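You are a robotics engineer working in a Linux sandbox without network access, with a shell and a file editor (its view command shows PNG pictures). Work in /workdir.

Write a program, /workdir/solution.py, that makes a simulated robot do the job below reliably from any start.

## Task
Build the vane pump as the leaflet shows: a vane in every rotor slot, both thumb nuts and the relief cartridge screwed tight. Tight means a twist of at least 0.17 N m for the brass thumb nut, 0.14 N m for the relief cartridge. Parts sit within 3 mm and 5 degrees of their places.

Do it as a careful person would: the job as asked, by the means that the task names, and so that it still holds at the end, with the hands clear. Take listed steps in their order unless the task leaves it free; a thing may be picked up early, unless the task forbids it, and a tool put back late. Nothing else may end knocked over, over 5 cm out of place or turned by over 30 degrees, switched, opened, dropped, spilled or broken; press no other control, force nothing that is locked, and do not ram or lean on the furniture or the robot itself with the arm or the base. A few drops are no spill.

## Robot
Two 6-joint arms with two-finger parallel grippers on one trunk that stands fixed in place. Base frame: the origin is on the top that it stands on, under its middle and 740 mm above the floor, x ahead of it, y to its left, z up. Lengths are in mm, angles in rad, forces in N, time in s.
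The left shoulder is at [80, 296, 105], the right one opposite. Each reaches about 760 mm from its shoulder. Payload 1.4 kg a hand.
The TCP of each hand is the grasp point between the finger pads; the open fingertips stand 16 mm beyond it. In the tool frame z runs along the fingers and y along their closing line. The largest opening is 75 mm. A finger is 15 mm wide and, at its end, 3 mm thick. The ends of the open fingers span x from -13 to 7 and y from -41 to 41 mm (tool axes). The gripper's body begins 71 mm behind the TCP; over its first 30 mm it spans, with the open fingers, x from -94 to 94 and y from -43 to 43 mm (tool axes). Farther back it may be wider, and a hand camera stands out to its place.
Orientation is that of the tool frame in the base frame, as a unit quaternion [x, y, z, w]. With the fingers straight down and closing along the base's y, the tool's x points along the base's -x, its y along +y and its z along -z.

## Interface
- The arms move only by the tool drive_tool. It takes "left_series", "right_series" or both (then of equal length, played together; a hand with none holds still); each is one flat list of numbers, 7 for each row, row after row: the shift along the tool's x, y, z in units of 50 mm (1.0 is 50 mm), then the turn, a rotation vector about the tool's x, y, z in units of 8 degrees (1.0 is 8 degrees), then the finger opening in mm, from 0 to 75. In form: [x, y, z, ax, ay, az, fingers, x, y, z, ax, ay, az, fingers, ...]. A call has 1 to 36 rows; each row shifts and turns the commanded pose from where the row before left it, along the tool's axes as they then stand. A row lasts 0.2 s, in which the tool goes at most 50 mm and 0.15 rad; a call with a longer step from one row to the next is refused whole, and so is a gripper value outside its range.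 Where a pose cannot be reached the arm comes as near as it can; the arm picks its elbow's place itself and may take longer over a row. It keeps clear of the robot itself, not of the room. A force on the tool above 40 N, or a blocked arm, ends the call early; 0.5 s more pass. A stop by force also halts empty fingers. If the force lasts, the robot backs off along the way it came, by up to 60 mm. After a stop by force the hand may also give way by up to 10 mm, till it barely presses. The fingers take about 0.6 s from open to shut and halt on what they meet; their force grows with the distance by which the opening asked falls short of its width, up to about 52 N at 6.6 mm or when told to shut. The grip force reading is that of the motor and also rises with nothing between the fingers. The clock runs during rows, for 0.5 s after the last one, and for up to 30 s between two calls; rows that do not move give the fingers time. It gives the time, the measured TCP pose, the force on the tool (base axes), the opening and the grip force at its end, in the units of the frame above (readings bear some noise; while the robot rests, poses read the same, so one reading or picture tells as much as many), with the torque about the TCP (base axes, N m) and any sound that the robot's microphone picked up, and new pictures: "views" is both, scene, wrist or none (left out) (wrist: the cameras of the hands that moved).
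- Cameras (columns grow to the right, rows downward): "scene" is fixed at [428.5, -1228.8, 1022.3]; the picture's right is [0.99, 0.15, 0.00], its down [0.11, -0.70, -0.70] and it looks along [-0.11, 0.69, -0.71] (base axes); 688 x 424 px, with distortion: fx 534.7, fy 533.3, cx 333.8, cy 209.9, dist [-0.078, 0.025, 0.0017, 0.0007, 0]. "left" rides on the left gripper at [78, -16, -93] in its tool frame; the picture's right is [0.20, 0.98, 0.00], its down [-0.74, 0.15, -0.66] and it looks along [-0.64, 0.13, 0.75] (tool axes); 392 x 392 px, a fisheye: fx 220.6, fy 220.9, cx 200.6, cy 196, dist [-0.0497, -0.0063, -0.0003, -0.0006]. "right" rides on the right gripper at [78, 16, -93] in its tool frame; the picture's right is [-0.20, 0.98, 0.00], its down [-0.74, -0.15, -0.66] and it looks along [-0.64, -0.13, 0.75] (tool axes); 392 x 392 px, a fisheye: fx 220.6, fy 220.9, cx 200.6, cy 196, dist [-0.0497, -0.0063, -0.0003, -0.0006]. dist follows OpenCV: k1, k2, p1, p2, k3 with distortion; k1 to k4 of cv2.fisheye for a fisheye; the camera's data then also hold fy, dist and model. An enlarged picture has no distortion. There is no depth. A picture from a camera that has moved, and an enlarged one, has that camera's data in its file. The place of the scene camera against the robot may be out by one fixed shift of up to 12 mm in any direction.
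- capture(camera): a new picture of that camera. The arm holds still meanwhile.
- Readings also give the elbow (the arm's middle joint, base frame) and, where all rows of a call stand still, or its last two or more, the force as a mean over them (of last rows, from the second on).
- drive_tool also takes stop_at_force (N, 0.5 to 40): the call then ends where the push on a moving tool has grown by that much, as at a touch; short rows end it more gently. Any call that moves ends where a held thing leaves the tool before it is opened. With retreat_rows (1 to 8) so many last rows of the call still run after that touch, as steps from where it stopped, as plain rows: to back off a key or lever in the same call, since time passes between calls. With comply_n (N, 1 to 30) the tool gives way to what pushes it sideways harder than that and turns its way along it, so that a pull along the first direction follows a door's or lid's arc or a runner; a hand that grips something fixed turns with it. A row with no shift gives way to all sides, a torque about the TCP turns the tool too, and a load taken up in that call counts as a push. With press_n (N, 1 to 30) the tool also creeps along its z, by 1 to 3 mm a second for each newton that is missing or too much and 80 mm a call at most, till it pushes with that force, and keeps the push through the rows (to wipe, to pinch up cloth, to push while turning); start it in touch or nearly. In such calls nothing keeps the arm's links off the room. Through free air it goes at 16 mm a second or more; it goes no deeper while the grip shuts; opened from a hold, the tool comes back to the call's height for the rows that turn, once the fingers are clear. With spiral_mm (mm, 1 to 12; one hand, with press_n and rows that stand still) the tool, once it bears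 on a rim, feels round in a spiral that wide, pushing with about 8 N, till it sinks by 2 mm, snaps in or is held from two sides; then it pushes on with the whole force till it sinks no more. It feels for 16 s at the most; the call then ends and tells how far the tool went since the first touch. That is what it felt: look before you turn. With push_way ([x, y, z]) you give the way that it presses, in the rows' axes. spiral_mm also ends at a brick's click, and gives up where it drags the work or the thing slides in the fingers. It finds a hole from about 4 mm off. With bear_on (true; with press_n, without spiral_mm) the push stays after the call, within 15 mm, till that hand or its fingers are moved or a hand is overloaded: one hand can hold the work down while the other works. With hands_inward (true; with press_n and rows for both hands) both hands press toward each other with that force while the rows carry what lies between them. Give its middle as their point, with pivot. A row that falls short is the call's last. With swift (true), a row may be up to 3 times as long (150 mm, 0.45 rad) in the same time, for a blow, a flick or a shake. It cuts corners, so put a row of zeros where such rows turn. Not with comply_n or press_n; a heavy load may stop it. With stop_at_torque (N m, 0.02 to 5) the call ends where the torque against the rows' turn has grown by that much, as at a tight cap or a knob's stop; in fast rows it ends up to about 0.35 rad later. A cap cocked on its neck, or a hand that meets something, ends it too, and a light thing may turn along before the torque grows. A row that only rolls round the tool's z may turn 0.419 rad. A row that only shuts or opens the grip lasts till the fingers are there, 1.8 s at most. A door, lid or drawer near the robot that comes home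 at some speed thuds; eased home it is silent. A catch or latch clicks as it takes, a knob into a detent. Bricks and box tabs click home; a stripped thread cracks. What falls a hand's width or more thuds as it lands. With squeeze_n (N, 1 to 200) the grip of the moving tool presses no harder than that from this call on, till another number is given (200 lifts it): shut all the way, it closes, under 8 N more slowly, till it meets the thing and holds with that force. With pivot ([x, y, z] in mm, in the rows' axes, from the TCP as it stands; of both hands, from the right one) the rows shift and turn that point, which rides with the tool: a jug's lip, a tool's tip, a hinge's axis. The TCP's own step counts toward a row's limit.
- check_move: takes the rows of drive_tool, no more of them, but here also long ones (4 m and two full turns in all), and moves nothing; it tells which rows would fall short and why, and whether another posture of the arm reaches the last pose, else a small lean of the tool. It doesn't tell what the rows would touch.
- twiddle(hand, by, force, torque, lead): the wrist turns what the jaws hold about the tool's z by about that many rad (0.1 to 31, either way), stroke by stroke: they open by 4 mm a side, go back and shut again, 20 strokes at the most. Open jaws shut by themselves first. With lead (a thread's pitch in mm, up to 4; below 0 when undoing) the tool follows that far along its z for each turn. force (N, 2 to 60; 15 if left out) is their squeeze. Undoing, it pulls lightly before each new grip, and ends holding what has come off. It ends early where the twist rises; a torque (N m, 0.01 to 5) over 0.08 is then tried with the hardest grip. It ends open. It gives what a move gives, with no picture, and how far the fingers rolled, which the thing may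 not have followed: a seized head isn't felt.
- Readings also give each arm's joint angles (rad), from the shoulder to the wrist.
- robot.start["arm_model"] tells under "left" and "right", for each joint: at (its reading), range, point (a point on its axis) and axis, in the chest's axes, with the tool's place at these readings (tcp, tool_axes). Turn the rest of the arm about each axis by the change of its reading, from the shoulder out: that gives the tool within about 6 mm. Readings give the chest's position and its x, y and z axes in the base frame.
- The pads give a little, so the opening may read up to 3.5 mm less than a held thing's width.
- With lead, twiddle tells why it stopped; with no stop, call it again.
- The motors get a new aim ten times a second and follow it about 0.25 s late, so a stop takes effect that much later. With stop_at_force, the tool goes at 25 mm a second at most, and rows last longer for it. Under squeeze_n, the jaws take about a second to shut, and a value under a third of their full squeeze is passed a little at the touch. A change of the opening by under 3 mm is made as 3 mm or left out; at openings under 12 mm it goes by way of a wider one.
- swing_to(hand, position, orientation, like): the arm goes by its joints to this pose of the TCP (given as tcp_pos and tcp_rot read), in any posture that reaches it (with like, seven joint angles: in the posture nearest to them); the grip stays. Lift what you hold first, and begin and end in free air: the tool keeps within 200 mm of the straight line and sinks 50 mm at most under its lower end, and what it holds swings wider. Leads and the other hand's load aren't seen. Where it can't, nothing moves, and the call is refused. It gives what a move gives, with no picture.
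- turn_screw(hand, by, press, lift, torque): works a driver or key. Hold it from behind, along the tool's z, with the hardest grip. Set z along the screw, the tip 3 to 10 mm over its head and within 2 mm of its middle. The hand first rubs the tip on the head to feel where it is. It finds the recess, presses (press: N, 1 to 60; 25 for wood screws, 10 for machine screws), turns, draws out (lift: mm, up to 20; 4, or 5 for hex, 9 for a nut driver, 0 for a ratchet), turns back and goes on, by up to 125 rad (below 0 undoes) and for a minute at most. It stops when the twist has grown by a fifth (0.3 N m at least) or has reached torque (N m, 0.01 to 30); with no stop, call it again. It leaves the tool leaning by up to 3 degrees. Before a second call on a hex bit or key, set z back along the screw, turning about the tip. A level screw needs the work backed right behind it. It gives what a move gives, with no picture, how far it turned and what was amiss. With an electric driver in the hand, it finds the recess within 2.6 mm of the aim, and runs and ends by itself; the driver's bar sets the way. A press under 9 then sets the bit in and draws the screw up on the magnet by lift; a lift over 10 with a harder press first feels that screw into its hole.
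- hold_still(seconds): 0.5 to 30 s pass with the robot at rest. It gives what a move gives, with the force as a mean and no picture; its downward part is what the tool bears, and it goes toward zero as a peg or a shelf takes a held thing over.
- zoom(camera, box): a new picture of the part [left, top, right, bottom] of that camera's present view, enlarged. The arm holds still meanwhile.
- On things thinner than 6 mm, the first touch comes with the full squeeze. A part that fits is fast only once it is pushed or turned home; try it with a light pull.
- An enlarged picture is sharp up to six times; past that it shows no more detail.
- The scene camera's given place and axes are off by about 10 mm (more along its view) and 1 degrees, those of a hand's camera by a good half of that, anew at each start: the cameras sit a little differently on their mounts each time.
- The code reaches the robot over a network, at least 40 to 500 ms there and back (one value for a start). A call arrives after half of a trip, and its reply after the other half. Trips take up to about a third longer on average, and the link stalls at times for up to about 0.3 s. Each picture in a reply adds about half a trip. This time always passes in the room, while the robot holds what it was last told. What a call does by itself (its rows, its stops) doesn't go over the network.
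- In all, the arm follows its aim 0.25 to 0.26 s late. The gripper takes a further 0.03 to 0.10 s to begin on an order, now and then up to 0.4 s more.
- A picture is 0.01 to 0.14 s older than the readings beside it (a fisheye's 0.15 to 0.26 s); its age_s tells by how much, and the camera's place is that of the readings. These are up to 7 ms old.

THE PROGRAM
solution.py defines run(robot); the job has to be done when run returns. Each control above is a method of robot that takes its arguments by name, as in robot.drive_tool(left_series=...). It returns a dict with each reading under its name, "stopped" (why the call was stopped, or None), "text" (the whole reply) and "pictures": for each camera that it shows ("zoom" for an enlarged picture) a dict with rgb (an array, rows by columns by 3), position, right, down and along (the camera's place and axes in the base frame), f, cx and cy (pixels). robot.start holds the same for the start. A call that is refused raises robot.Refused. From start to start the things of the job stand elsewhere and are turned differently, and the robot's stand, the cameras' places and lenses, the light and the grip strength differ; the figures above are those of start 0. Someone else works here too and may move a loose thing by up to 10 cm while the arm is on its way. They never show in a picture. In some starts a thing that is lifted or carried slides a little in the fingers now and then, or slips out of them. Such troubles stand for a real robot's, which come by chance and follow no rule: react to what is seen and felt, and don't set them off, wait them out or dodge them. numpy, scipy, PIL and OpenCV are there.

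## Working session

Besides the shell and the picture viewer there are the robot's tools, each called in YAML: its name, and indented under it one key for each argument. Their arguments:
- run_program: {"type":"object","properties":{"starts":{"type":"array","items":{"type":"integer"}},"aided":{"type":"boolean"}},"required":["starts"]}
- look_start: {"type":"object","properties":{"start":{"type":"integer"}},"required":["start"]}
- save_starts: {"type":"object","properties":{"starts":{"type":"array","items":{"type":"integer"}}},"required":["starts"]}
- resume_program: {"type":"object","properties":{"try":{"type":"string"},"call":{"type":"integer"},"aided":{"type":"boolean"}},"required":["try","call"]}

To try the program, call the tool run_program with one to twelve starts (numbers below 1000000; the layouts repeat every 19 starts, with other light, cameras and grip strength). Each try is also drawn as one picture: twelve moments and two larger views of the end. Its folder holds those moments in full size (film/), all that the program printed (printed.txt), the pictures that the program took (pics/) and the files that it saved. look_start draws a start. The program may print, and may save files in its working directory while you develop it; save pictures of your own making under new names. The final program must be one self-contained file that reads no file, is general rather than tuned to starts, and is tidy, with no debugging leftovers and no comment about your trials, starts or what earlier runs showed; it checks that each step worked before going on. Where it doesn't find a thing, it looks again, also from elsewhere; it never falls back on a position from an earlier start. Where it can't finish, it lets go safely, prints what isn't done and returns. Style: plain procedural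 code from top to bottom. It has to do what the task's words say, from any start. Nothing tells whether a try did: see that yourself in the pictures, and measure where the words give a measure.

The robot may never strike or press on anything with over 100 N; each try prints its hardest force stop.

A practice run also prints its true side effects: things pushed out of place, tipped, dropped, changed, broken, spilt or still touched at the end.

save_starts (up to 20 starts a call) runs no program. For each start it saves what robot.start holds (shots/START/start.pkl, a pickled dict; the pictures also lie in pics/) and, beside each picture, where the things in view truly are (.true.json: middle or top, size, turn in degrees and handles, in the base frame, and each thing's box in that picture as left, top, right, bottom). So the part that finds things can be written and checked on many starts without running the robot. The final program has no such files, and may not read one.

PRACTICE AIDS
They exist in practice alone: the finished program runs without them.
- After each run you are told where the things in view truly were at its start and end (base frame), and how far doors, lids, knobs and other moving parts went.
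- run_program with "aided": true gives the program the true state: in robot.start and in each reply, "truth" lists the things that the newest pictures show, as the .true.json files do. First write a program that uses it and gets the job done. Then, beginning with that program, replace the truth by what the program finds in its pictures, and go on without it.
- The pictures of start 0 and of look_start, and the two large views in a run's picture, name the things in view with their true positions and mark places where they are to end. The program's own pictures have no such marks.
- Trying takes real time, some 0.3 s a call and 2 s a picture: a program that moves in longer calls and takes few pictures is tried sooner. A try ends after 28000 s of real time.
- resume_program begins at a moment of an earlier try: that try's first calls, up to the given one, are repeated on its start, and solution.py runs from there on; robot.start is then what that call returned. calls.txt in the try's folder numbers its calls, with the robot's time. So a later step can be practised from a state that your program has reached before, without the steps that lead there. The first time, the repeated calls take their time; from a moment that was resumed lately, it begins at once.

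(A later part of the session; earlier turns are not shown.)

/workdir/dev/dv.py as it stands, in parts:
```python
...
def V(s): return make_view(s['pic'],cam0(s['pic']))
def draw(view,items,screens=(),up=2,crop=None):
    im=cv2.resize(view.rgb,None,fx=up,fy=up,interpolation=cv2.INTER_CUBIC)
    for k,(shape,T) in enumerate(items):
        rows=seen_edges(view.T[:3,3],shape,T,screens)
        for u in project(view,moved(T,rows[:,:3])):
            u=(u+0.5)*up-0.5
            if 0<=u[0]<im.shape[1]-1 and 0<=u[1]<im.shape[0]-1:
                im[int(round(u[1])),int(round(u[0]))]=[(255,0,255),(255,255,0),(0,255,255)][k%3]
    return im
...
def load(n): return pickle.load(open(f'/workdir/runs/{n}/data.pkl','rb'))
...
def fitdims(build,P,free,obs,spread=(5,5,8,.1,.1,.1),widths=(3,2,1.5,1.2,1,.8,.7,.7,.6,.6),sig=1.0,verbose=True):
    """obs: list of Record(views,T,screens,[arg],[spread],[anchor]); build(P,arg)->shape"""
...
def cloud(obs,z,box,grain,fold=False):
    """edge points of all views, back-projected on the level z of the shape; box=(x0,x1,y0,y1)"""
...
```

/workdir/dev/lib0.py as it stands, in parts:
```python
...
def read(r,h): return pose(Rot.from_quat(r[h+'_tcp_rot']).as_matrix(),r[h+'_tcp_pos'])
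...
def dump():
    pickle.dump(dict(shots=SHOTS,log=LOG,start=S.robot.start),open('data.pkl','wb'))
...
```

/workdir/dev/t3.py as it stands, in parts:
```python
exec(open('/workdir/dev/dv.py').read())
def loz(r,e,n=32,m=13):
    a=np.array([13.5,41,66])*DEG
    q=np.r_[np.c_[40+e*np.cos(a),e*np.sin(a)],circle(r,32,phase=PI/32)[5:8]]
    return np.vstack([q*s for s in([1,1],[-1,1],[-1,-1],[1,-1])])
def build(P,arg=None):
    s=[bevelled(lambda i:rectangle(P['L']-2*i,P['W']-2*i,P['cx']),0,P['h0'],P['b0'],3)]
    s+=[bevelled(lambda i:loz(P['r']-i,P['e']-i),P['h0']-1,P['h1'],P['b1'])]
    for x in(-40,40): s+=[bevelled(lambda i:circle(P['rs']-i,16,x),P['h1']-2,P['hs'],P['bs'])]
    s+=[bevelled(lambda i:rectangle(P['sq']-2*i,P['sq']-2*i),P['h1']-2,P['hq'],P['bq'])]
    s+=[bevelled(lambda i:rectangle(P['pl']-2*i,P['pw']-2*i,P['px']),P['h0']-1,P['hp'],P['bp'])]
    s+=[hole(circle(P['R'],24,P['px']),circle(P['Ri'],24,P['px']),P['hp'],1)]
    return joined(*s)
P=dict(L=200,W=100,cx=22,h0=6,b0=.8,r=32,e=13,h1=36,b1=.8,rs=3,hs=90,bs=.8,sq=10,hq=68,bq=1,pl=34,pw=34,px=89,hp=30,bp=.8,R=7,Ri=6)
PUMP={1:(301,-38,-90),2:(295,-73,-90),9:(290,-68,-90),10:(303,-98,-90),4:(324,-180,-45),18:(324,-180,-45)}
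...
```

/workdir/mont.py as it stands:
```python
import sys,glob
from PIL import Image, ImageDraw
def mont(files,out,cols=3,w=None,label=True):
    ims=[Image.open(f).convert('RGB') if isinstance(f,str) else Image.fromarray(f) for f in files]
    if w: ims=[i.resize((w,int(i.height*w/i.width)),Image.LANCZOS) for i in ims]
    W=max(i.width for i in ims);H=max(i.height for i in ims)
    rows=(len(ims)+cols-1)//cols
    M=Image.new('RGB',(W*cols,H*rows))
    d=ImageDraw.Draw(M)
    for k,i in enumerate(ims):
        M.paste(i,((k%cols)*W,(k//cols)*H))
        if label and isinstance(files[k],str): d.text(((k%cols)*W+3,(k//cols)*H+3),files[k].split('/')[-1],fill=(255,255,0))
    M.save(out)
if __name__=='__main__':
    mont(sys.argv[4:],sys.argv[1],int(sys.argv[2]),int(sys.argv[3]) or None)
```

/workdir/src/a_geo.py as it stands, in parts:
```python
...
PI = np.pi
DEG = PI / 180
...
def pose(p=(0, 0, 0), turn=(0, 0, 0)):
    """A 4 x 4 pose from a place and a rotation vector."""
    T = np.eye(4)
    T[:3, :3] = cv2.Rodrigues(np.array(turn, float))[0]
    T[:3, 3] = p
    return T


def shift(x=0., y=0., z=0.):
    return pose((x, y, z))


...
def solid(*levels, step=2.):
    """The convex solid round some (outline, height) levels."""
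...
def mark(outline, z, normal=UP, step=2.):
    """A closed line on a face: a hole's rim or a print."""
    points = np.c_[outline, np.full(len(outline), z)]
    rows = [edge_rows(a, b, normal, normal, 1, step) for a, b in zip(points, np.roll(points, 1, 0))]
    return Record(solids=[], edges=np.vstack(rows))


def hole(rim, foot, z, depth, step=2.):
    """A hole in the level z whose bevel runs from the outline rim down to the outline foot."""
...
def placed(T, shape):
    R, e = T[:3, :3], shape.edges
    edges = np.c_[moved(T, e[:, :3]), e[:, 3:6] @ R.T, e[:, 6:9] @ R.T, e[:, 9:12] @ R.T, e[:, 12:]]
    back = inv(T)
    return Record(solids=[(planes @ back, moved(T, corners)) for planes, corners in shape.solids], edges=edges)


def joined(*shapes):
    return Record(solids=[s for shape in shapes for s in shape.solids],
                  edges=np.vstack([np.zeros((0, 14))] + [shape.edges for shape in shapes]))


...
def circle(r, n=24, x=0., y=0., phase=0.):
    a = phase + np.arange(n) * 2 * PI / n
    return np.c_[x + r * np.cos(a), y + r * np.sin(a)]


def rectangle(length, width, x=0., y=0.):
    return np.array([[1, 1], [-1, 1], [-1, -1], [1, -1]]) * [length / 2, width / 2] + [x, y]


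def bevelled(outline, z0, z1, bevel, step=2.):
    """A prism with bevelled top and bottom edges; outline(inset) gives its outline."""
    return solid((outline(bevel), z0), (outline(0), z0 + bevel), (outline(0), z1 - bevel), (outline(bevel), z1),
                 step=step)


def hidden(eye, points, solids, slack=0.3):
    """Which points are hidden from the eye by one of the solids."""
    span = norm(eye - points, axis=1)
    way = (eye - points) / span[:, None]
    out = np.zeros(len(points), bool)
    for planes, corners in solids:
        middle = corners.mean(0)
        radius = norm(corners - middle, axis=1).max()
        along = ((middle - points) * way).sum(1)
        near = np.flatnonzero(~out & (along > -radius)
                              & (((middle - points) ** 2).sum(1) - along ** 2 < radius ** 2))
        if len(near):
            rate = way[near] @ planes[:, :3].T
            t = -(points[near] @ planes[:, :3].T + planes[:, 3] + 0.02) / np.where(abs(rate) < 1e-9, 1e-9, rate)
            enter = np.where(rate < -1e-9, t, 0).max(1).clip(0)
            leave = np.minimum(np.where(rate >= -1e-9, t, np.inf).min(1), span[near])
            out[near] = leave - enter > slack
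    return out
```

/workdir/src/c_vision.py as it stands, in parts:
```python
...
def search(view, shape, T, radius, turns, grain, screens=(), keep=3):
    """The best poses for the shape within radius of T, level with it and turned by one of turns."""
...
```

View /workdir/v/a.png

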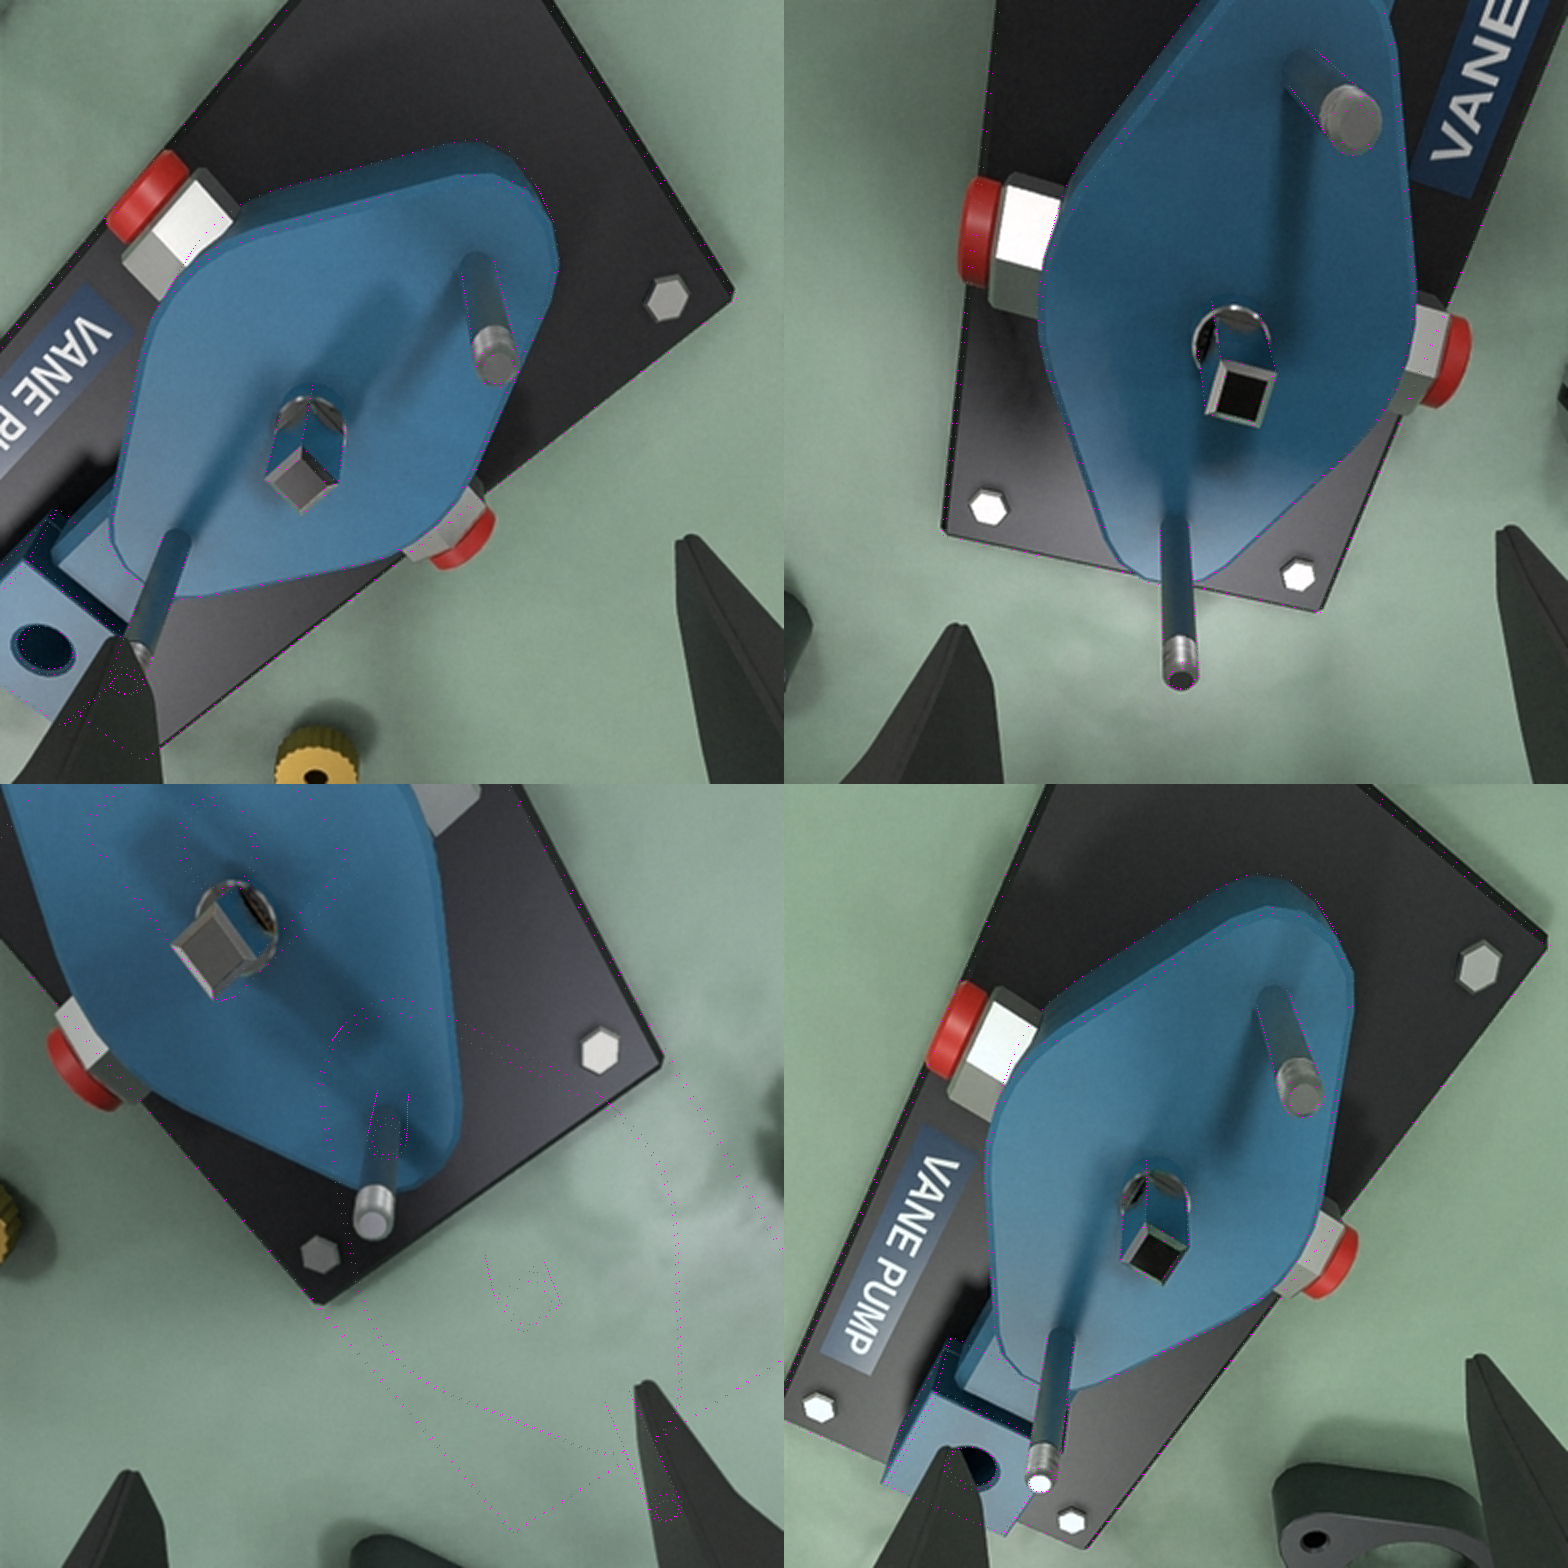

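```bash
cd /workdir; python3 - <<'E'
s=open('dev/dv.py').read()
s=s.replace("im[int(round(u[1])),int(round(u[0]))]=[(255,0,255),(255,255,0),(0,255,255)][k%3]","im[int(u[1]):int(u[1])+2,int(u[0]):int(u[0])+2]=[(255,0,255),(255,255,0),(0,255,255)][k%3]")
open('dev/dv.py','w').write(s)
s=open('dev/t3.py').read()
s=s[:s.index("P=dict(L=200")]
s+='''P=dict(L=193.3,W=96.6,cx=24,h0=5.5,b0=.8,r=33.3,e=14.2,h1=37.6,b1=.8,rs=2.95,hs=86.4,bs=.8,sq=8.8,hq=65.7,bq=1,pl=30,pw=34,px=89,hp=32,bp=.5,R=7,Ri=6)
PUMP={1:(301,-48,-90),2:(295,-73,-90),9:(290,-68,-90),10:(298,-140,-90),4:(324,-180,-45),18:(324,-180,-45)}
if __name__=='__main__':
  obs=[];M=build(P)
  for n,k in [('007_start1',1),('007_start10',10),('007_start4',4)]+[('006_start%d'%k,k) for k in PUMP]:
    d=load(n);out=[]
    for i,s in enumerate(d['shots']):
        if s['h']!='scene' and (s['tag'] in('pump','port') or (n<'007' and i>12)):
            v=V(s);T0=pose([*PUMP[k][:2],0],(0,0,PUMP[k][2]*DEG))
            b=search(v,M,T0,50,np.arange(-12,13,4)*DEG,1.5)
            r=max([fit([v],M,x[1],[8,8,10,.08,.08,.08],widths=(8,6,4,3,2,1.5,1)) for x in b[:2]],key=lambda r:r.score)
            out.append('%.2f'%r.score);v.edges=None
            obs.append(Record(views=[v],T=r.T,screens=[],score=r.score,run=n,i=i,tag=s['tag'],r=s['r'],h=s['h']))
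    print(n,' '.join(out),np.median([o.T[:3,3] for o in obs if o.run==n],0))
  pickle.dump(obs,open('dev/pumpobs.pkl','wb'))
'''
open('dev/t3.py','w').write(s)
E
time python3 dev/t3.py
```

```text
007_start1 0.38 0.41 0.43 0.43 0.37 0.34 0.36 0.37 [297.48 -54.03   8.9 ]
007_start10 0.38 0.36 0.46 0.37 0.40 0.35 0.39 0.40 [ 299.58 -150.81   -1.26]
007_start4 0.41 0.40 0.36 0.41 0.37 0.36 0.34 0.39 [ 325.94 -184.43   -0.64]
006_start1 0.44 0.39 0.39 0.39 0.40 0.40 0.42 0.38 0.41 0.43 0.41 0.40 0.42 0.40 0.41 0.38 0.41 0.40 0.43 0.40 0.38 0.42 0.42 0.43 0.39 0.43 0.41 0.40 0.44 0.41 0.40 0.44 0.41 0.40 0.43 0.41 [298.51 -54.07   5.67]
006_start2 0.11 0.13 0.11 0.11 0.08 0.09 0.15 0.12 0.13 0.12 0.12 0.15 0.11 0.14 0.04 0.11 0.13 0.11 0.10 0.13 0.09 0.11 0.10 0.10 0.13 0.12 0.11 0.11 0.11 0.11 0.12 0.14 0.13 0.10 0.11 0.13 [287.77 -99.13  16.97]
006_start9 0.37 0.36 0.35 0.39 0.36 0.34 0.36 0.34 0.36 0.35 0.36 0.30 0.36 0.40 0.35 0.34 0.36 0.35 0.35 0.35 0.36 0.37 0.35 0.35 0.38 0.37 0.36 0.36 0.35 0.33 0.35 0.36 0.37 0.39 0.35 0.36 [291.91 -76.39   1.94]
006_start10 0.36 0.37 0.35 0.40 0.38 0.39 0.37 0.34 0.36 0.34 0.40 0.40 0.36 0.38 0.36 0.36 0.34 0.37 0.39 0.39 0.41 0.37 0.36 0.38 0.36 0.40 0.39 0.37 0.38 0.38 0.38 0.39 0.33 0.42 0.41 0.35 [ 299.44 -151.31   -1.54]
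006_start4 0.42 0.39 0.39 0.43 0.42 0.43 0.47 0.43 0.43 0.39 0.42 0.41 0.39 0.39 0.39 0.42 0.43 0.40 0.39 0.44 0.39 0.44 0.38 0.36 0.42 0.37 0.42 0.36 0.35 0.41 0.41 0.39 0.39 0.40 0.32 0.36 [ 325.87 -182.73   -1.4 ]
006_start18 0.41 0.39 0.42 0.41 0.38 0.37 0.37 0.41 0.44 0.40 0.41 0.41 0.43 0.44 0.42 0.47 0.41 0.41 0.41 0.40 0.40 0.41 0.41 0.40 0.41 0.46 0.44 0.43 0.38 0.46 0.42 0.41 0.35 0.41 0.41 0.40 [ 326.95 -180.23    6.24]
real	2m27.051s
user	2m21.660s
sys	0m5.110s
```

```bash
cd /workdir; cat > dev/t4.py <<'E'
__name__='x'
exec(open('/workdir/dev/t3.py').read())
obs=[o for o in pickle.load(open('dev/pumpobs.pkl','rb')) if o.score>.28]
obs=obs[:24]+obs[24::4]
P=fitdims(build,P,'L W cx h0 b0 r e b1 rs hs bs sq hq bq pl pw px hp R Ri'.split(),obs,widths=(3,2,2,1.5,1.2,1,.8,.7),sig=3)
pickle.dump((obs,P),open('dev/pumpobs2.pkl','wb'))
a=cloud(obs,P['h1'],(-60,60,-55,55),0.15);b=cloud(obs,P['h0'],(-80,130,-55,55),0.15);c=cloud(obs,P['hp'],(40,115,-25,25),0.1)
cv2.imwrite('v/a.png',np.vstack([np.pad(x,((0,0),(0,1600-x.shape[1]),(0,0))) for x in (np.hstack([a,np.pad(c,((0,a.shape[0]-c.shape[0]),(0,0),(0,0)))]),b)])[...,::-1])
E
time python3 dev/t4.py
```

```text
score 0.452 L=196.64(0.07) W=96.60(0.04) cx=25.01(0.02) h0=0.94(0.03) b0=-1.83(0.01) r=34.14(0.01) e=15.06(0.01) b1=1.49(0.01) rs=2.98(0.01) hs=89.14(0.06) bs=1.00(0.01) sq=9.06(0.02) hq=67.68(0.05) bq=1.24(0.01) pl=34.00(0.02) pw=35.93(0.02) px=92.11(0.03) hp=27.74(0.03) R=7.73(0.01) Ri=6.51(0.01)
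real	0m21.135s
user	0m20.710s
sys	0m0.364s
```

View /workdir/v/a.png

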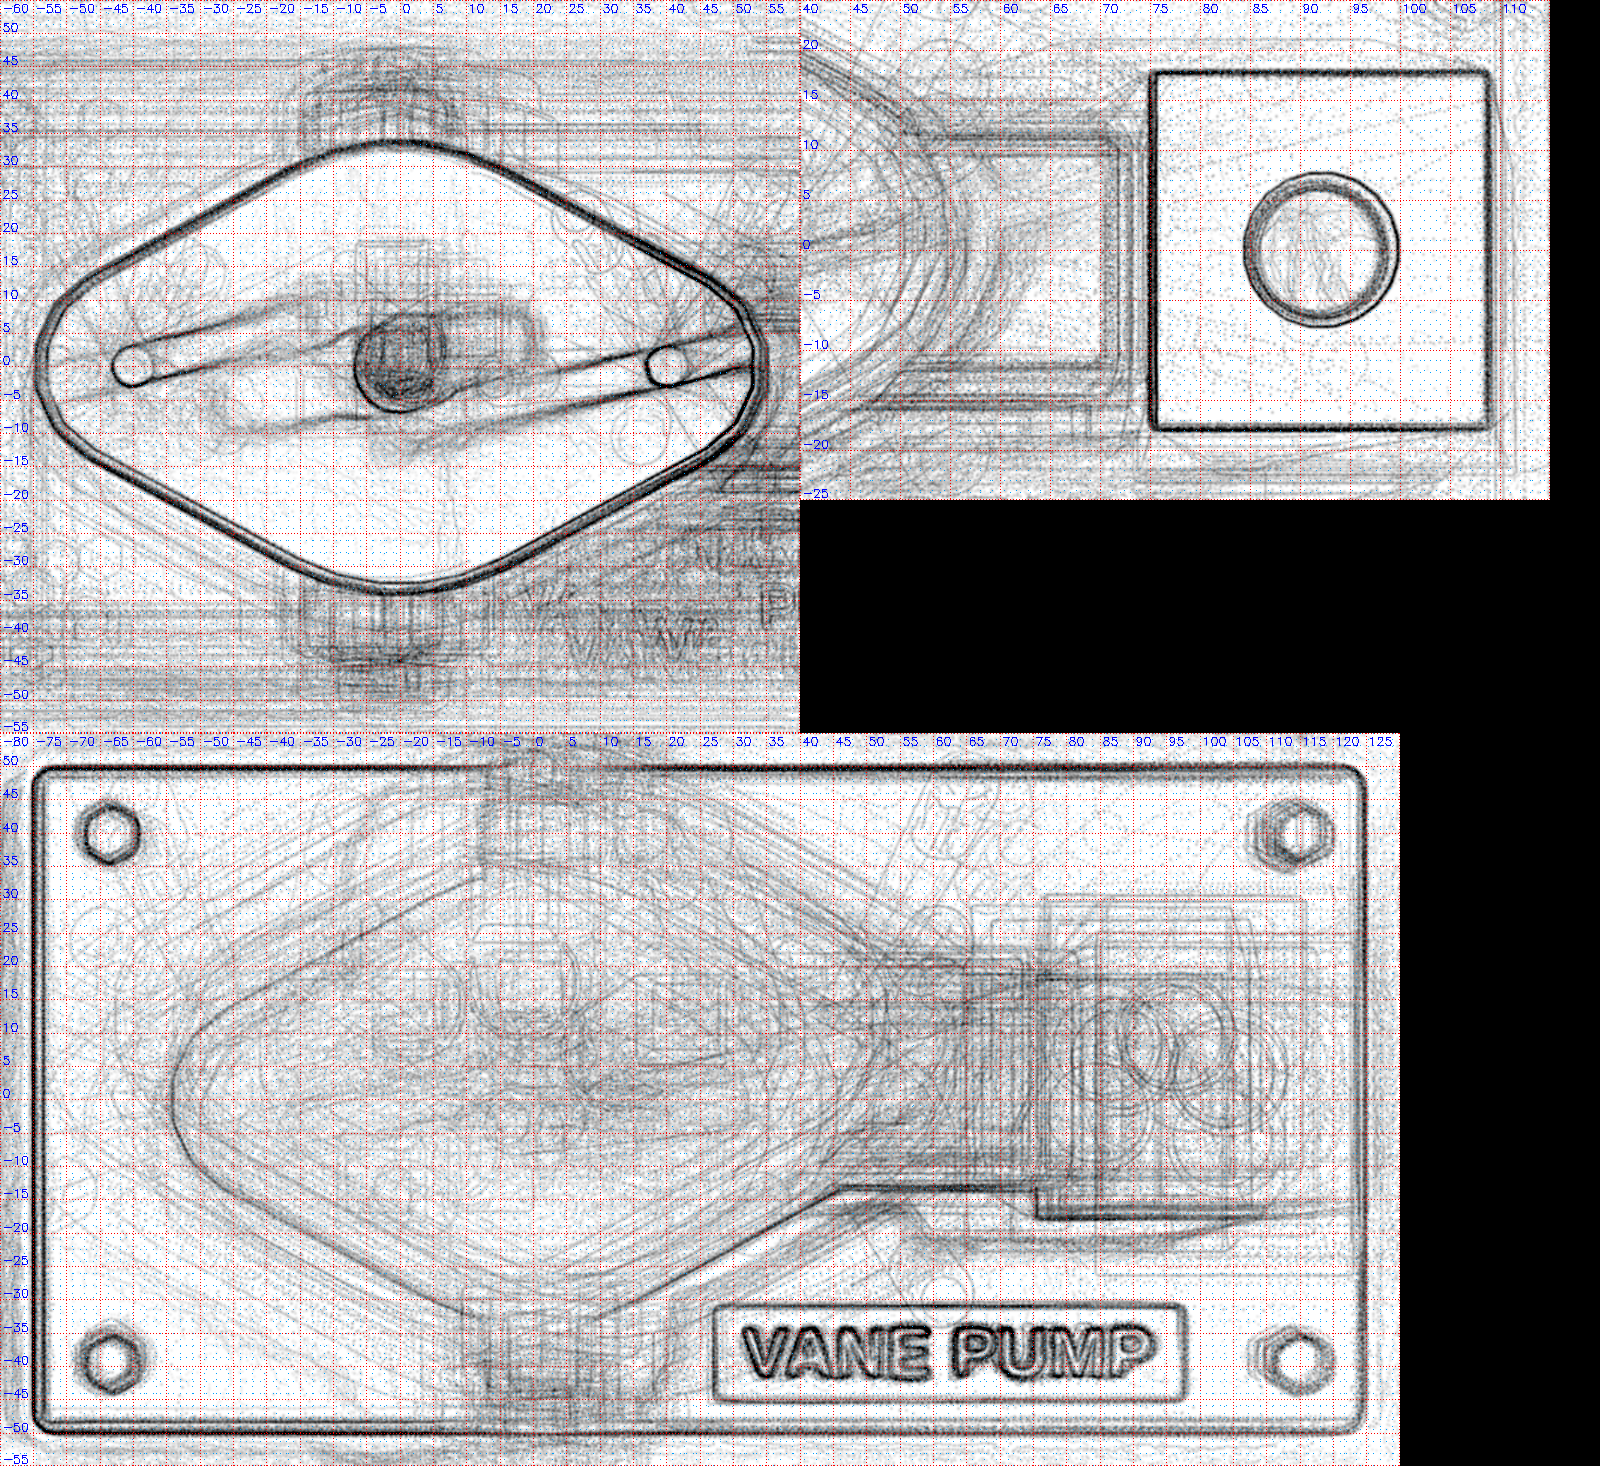

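```bash
cd /workdir; cat > dev/t4.py <<'E'
__name__='x'
exec(open('/workdir/dev/t3.py').read())
def capped(outline,z0,z1,b,step=2.): return solid((outline(0),z0),(outline(0),z1-b),(outline(b),z1),step=step)
def build(P,arg=None):
    s=[bevelled(lambda i:rectangle(P['L']-2*i,P['W']-2*i,P['cx']),P['z0'],P['h0'],P['b0'],3)]
    s+=[capped(lambda i:loz(P['r']-i,P['e']-i),P['h0']+.05,P['h1'],P['b1'])]
    for x in(-40,40): s+=[capped(lambda i:circle(P['rs']-i,16,x),P['h1']+.05,P['hs'],P['bs'])]
    s+=[capped(lambda i:rectangle(P['sq']-2*i,P['sq']-2*i),P['h1'],P['hq'],P['bq'])]
    s+=[capped(lambda i:circle(P['rc']-i,24),P['h1']+.05,P['hc'],P['bc'])]
    s+=[capped(lambda i:rectangle(P['pl']-2*i,P['pw']-2*i,P['px']),P['h0']+.05,P['hp'],P['bp'])]
    s+=[capped(lambda i:rectangle(P['gl']-2*i,P['gw']-2*i,58),P['h0']+.05,P['hg'],P['bg'])]
    s+=[hole(circle(P['R'],24,P['px']),circle(P['Ri'],24,P['px']),P['hp'],P['R']-P['Ri'])]
    s+=[solid((circle(P['rb'],6,25+x*P['bx'],y*P['by']),P['h0']+.05),(circle(P['rb'],6,25+x*P['bx'],y*P['by']),P['hb'])) for x in(-1,1) for y in(-1,1)]
    s+=[mark(rectangle(P['ll'],P['lw'],P['lx'],P['ly']),P['h0']+.05)]
    for k in(-1,1):
        T=pose((0,0,P['zk']),(-k*PI/2,0,0))
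        s+=[placed(T,solid((circle(P['rk'],6),28),(circle(P['rk'],6),P['yk']))),placed(T,capped(lambda i:circle(P['rr']-i,24),P['yk'],P['yr'],P['br']))]
    return joined(*s)
if 1:
  obs,P=pickle.load(open('dev/pumpobs2.pkl','rb'))
  for o in obs: o.T=o.T@shift(0,0,-4.4)
  P.update(L=200,W=100,z0=0,h0=6,b0=1,h1=42,hs=93.5,hq=72,hp=32,rc=7,hc=44,bc=.8,gl=33.5,gw=26,hg=26,bg=1,rb=4.6,bx=90,by=40,hb=9,ll=70,lw=14,lx=62,ly=-38,zk=24,rk=11,yk=44,rr=9,yr=50,br=1)
  free='L W cx z0 h0 b0 r e b1 rs hs bs sq hq bq pl pw px hp bp R Ri rc hc bc gl gw hg bg rb bx by hb ll lw lx ly zk rk yk rr yr br'.split()
  P=fitdims(build,P,free,obs,widths=(4,3,3,2,2,1.5,1.2,1,.8,.7,.7,.6),sig=3)
  pickle.dump((obs,P),open('dev/pumpobs3.pkl','wb'))
  mont([draw(obs[i].views[0],[(build(P),obs[i].T)]) for i in (1,6,10,18)],'v/a.png',2)
E
time python3 dev/t4.py
```

```text
score 0.440 L=200.59(0.07) W=100.36(0.04) cx=24.93(0.02) z0=0.32(0.16) h0=7.61(0.04) b0=1.72(0.01) r=34.15(0.01) e=15.08(0.01) b1=0.00(0.01) rs=2.99(0.00) hs=95.34(0.05) bs=1.00(0.01) sq=9.06(0.01) hq=73.94(0.04) bq=1.24(0.01) pl=34.11(0.02) pw=36.17(0.02) px=92.26(0.02) hp=33.49(0.03) bp=0.44(0.01) R=7.78(0.01) Ri=6.55(0.01) rc=6.78(0.01) hc=50.94(0.06) bc=0.55(0.02) gl=36.51(0.05) gw=28.09(0.01) hg=29.28(0.03) bg=3.01(0.01) rb=4.52(0.02) bx=88.45(0.04) by=39.28(0.03) hb=9.76(0.09) ll=70.24(0.04) lw=14.08(0.02) lx=62.23(0.03) ly=-38.21(0.02) zk=24.08(0.05) rk=11.32(0.03) yk=42.97(0.02) rr=8.98(0.02) yr=49.25(0.02) br=0.93(0.03)
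real	1m13.366s
user	1m12.877s
sys	0m0.452s
```

View /workdir/v/a.png

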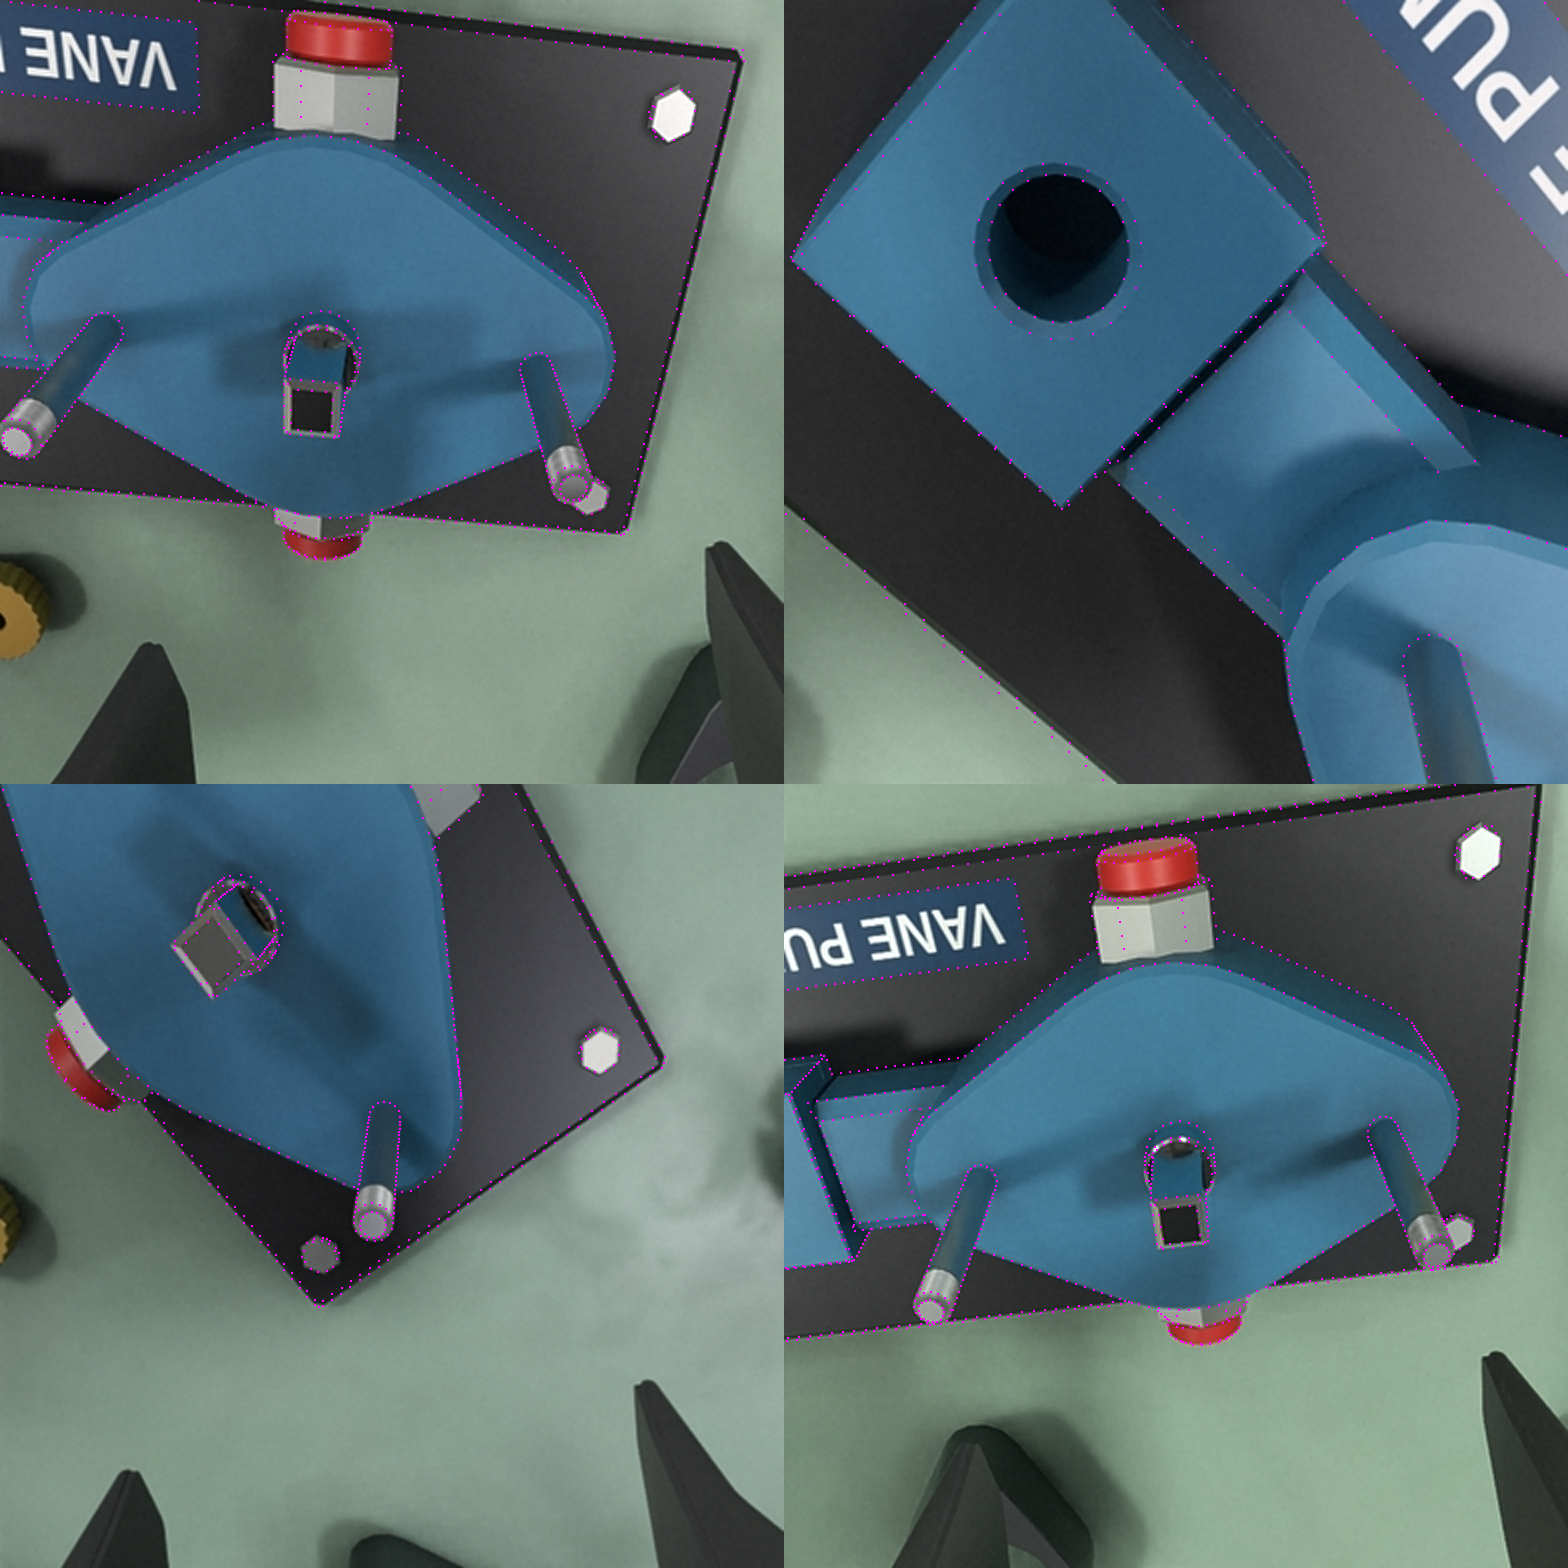

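```bash
cd /workdir; python3 - <<'E'
s=open('dev/t4.py').read()
s=s[:s.index('if 1:')].replace("circle(P['rk'],6)","circle(P['rk'],6,phase=PI/6)")
s+='''
obs,P=pickle.load(open('dev/pumpobs3.pkl','rb'))
for o in obs: o.T=o.T@shift(0,0,-2.2)
P.update(L=200,W=100,cx=25,z0=0,h0=10,b0=1.5,h1=46,b1=1.5,r=34,e=15,hs=97.5,hq=76,hp=36,px=92,pl=34,pw=36,bp=.01,rc=6.8,hc=53,bc=.6,gl=36,gw=28,hg=31.5,bg=3,rb=4.5,bx=90,by=40,hb=11,ll=70,lw=14,lx=62,ly=-38,zk=26,rk=12.7,yk=43,rr=9,yr=49.3,br=1)
free='L W cx z0 h0 b0 r e b1 rs hs bs sq hq bq pl pw px hp R Ri rc hc bc gl gw hg bg rb bx by hb ll lw lx ly zk rk yk rr yr br'.split()
P=fitdims(build,P,['z0','hb','zk','rk'],obs,widths=(3,2,2,1.5,1.2,1),sig=3)
P=fitdims(build,P,free,obs,widths=(1.5,1.2,1,.8,.7,.7,.6,.6),sig=3)
pickle.dump((obs,P),open('dev/pumpobs4.pkl','wb'))
'''
open('dev/t4.py','w').write(s)
E
time python3 dev/t4.py
```

```text
score 0.450 z0=2.47(0.25) hb=11.00(3.00) zk=26.24(0.05) rk=11.99(0.02)
score 0.455 L=200.37(0.06) W=100.21(0.03) cx=24.93(0.01) z0=2.82(0.16) h0=10.02(0.04) b0=1.72(0.01) r=34.13(0.01) e=15.04(0.01) b1=1.49(0.01) rs=3.01(0.00) hs=97.62(0.05) bs=1.01(0.01) sq=9.06(0.01) hq=76.19(0.04) bq=1.24(0.01) pl=33.96(0.02) pw=35.99(0.02) px=92.19(0.02) hp=35.49(0.03) R=7.68(0.01) Ri=6.57(0.01) rc=6.86(0.01) hc=53.51(0.05) bc=0.60(0.02) gl=36.40(0.04) gw=28.03(0.01) hg=31.82(0.03) bg=3.00(0.01) rb=4.52(0.02) bx=88.32(0.04) by=39.22(0.03) hb=12.14(0.09) ll=70.14(0.04) lw=14.07(0.02) lx=62.21(0.03) ly=-38.13(0.02) zk=26.84(0.03) rk=12.13(0.01) yk=42.26(0.02) rr=8.95(0.02) yr=49.17(0.02) br=0.93(0.03)
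real	0m55.704s
user	0m55.310s
sys	0m0.364s
```

```bash
cd /workdir; python3 - <<'E'
s=open('src/a_geo.py').read()
s=s.replace('''def hidden(''','''def capped(outline, z0, z1, bevel, step=2.):
    """A prism with a bevelled top edge."""
    return solid((outline(0), z0), (outline(0), z1 - bevel), (outline(bevel), z1), step=step)


def prism(outline, z0, z1, step=2.):
    return solid((outline, z0), (outline, z1), step=step)


def hidden(''')
open('src/a_geo.py','w').write(s)
E
cat > src/b_shapes.py <<'E'


# ---------------------------------------------------------------- the things of the job
# The pump's frame lies on the table under the shaft, with x toward the relief port. A loose part's
# frame is in the middle of its underside as it is fitted, with x along its long side.

STUD_X, PORT_X = 40., 92.1
BODY_TOP, PORT_TOP, SHAFT_TOP, STUD_TOP = 44., 33.5, 74.2, 95.6
PLATE_TOP = BODY_TOP + 8
RING_TOP = PLATE_TOP + 24
COVER_TOP = RING_TOP + 12


def lozenge(grow):
    """The outline that body, plate, ring and cover share, grown by so much."""
    a = np.array([13.5, 41, 66]) * DEG
    r = np.array([10.6, 10.7, 10.9]) + grow
    quarter = np.r_[np.c_[STUD_X + r * np.cos(a), r * np.sin(a)], circle(30 + grow, 32, phase=PI / 32)[5:8]]
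    return np.vstack([quarter * signs for signs in product((1, -1), repeat=2)])


def stud_holes(z):
    return joined(*[hole(circle(4.47, 16, x), circle(3.48, 16, x), z, 1) for x in (-STUD_X, STUD_X)])


def pump_shape():
    base = 8.05
    bits = [bevelled(lambda i: rectangle(200.2 - 2 * i, 100.2 - 2 * i, 25), 0, 8, 1.7, 3),
            capped(lambda i: lozenge(4.2 - i), base, BODY_TOP, 1.5),
            capped(lambda i: circle(6.85 - i), BODY_TOP + 0.05, 51.5, 0.6),
            capped(lambda i: rectangle(9.05 - 2 * i, 9.05 - 2 * i), BODY_TOP, SHAFT_TOP, 1.24),
            capped(lambda i: rectangle(36.2 - 2 * i, 28 - 2 * i, 58), base, 29.8, 3),
            prism(rectangle(34, 36, PORT_X), base, PORT_TOP),
            hole(circle(7.68, 24, PORT_X), circle(6.55, 24, PORT_X), PORT_TOP, 1.15),
            mark(rectangle(70.1, 14.05, 62.15, -38.1), base)]
    for side in (-1, 1):
        bits.append(capped(lambda i: circle(3 - i, 16, side * STUD_X), BODY_TOP + 0.05, STUD_TOP, 1))
        bits += [prism(circle(4.5, 6, 25 + end * 88.3, side * 39.2), base, 10.1) for end in (-1, 1)]
        plug = joined(prism(circle(12.1, 6, phase=PI / 6), 28, 42.25), capped(lambda i: circle(8.95 - i), 42.3, 49.15, 0.9))
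        bits.append(placed(pose((0, 0, 24.85), (-side * PI / 2, 0, 0)), plug))
    return joined(*bits)


def plate_shape():
    bits = [bevelled(lambda i: lozenge(-i), 0, 8, 0.45), stud_holes(8),
            hole(circle(8.8, 16, phase=PI / 16), circle(7.8, 16, phase=PI / 16), 8, 1)]
    for k in range(4):
        a = (45 + 90 * k + np.linspace(-24, 24, 5)) * DEG
        arc = np.c_[np.cos(a), np.sin(a)]
        bits.append(mark(np.r_[15.47 * arc, 19.5 * arc[::-1]], 8))
    return joined(*bits)


def ring_shape():
    bore = circle(1, 36)
    return joined(capped(lambda i: lozenge(-i), 0, 24, 0.5), stud_holes(24),
                  hole(bore * [26.5, 23.1], bore * [25.5, 22.1], 24, 1))


def cover_shape():
    sleeves = [mark(circle(r / np.cos(PI / 12), 12, x, phase=PI / 12), 12.05)
               for r in (5, 6) for x in (-STUD_X, STUD_X)]
    return joined(prism(lozenge(0), 0, 12), *sleeves)
E
cat > dev/t5.py <<'E'
exec(open('/workdir/dev/dv.py').read())
M=pump_shape()
obs=pickle.load(open('dev/pumpobs.pkl','rb'));out=[]
for o in obs:
    if not o.run.startswith('006'): continue
    v=o.views[0]
    if o.run=='006_start2':
        T0=pose((295,-150,0),(0,0,-PI/2))
        b=search(v,M,T0,60,np.arange(-12,13,4)*DEG,1.5)
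        r=max([fit([v],M,x[1],[8,8,10,.08,.08,.08],widths=(8,6,4,3,2,1.5,1,.7)) for x in b[:2]],key=lambda r:r.score)
    else: r=fit([v],M,o.T@shift(0,0,-6.4),[8,8,10,.08,.08,.08],widths=(3,2,1.5,1,.7,.7))
    v.edges=None
    out.append(Record(run=o.run,i=o.i,r=o.r,h=o.h,cam=v.T,T=r.T,score=r.score,cov=r.cov,f=v.f))
for run in sorted({o.run for o in out}):
    oo=[o for o in out if o.run==run];print(run,'%.2f %.2f'%(min(o.score for o in oo),np.median([o.score for o in oo])),np.median([o.T[:3,3] for o in oo],0),np.std([o.T[:3,3] for o in oo],0),np.median([np.sqrt(np.diag(o.cov))*[1,1,1,57,57,57] for o in oo],0))
pickle.dump(out,open('dev/kin.pkl','wb'))
E
time python3 dev/t5.py; sed -n 1,200p runs/006_start1/solution.py 2>/dev/null | head -50; ls runs/006_start1 | head
```

```text
006_start1 0.39 0.47 [299.01 -54.54  -3.98] [1.68 3.02 1.99] [0.1  0.11 0.31 0.16 0.14 0.09]
006_start10 0.35 0.44 [ 301.08 -152.51  -11.46] [6.32 8.17 1.65] [0.22 0.17 0.48 0.22 0.21 0.12]
006_start18 0.39 0.45 [ 327.84 -180.53   -3.25] [2.31 3.69 1.21] [0.13 0.14 0.35 0.2  0.18 0.1 ]
006_start2 0.42 0.47 [ 289.21 -181.4    16.36] [1.79 1.36 1.07] [0.18 0.11 0.27 0.12 0.15 0.12]
006_start4 0.39 0.45 [ 326.44 -180.44  -11.21] [5.52 6.4  0.89] [0.14 0.15 0.38 0.23 0.2  0.11]
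006_start9 0.34 0.38 [290.83 -77.81  -7.23] [2.32 1.65 1.06] [0.2  0.15 0.46 0.24 0.24 0.12]
import sys,os; sys.path.insert(0,'/workdir/dev')
from lib0 import *
def run(robot):
    begin(robot)
    s=int(os.getcwd().split('start')[-1])
    C,yaw={1:((300,-65),-90),2:((295,-95),-90),9:((290,-90),-90),10:((303,-120),-90),4:((340,-195),-45),18:((340,-200),-45)}[s]
    yaw=np.radians(yaw);C=np.array([*C,25.])
    truth={t['name']:t for t in robot.start['truth']}
    h='left' if s in (2,9) else 'right'
    # fingertips
    for g in (75,50,25,0,75):
        line(h,S.cmd[h],grip=g,hold=2)
        T=read(S.r,h)
        if g in (75,50,25):
            for y in (-1,1): zoom(h,cube([0,y*g/2,0],[20,20,40])@T[:3,:3].T+T[:3,3],'tip')
        else: zoom(h,cube([0,0,0],[20,20,40])@T[:3,:3].T+T[:3,3],'tip')
        if g in (0,75): zoom(h,cube([0,0,-25],[20,130,100])@T[:3,:3].T+T[:3,3],'fingers')
    zoom('scene',cube(C,[230,130,80],yaw),'pump')
    rng=np.random.default_rng(s)
    a=joints(S.r,h); a[1]-=0.15; a[3]+=0.15
    if a[3]<1.5: jmove(h,a)
    n=0
    while n<36:
        y=rng.uniform(-np.pi,np.pi)
        R=rv([*rng.normal(0,0.08 if n%2 else 0.0,2),0])@Rz(y)@FLIP
        p=C+[*rng.uniform(-45,45,2),rng.uniform(95,140)]-R@[25,0,0]
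        a=ik(h,pose(R,p))
        if a is None or a[3]>1.45 or abs(a[5])>1.95 or a[2]<0.6: continue
        a0=ik(h,S.cmd[h],False)
        if n and abs(a[5]-a0[5])>1.6: continue
        if min(fk(h,a0+(a-a0)*k/10)[2,3] for k in range(3,11))<112: continue
        jmove(h,a,grip=75 if n%3 else 0,hold=2)
        print(n,joints(S.r,h),(a-joints(S.r,h))*1000)
        zoom(h,cube(C-[0,0,10],[200,100,30],yaw),'pump',margin=10)
        n+=1
    dump()
calls.txt
data.pkl
film
film.png
pics
printed.txt
solution.py
real	0m41.808s
user	0m41.003s
sys	0m0.724s
```

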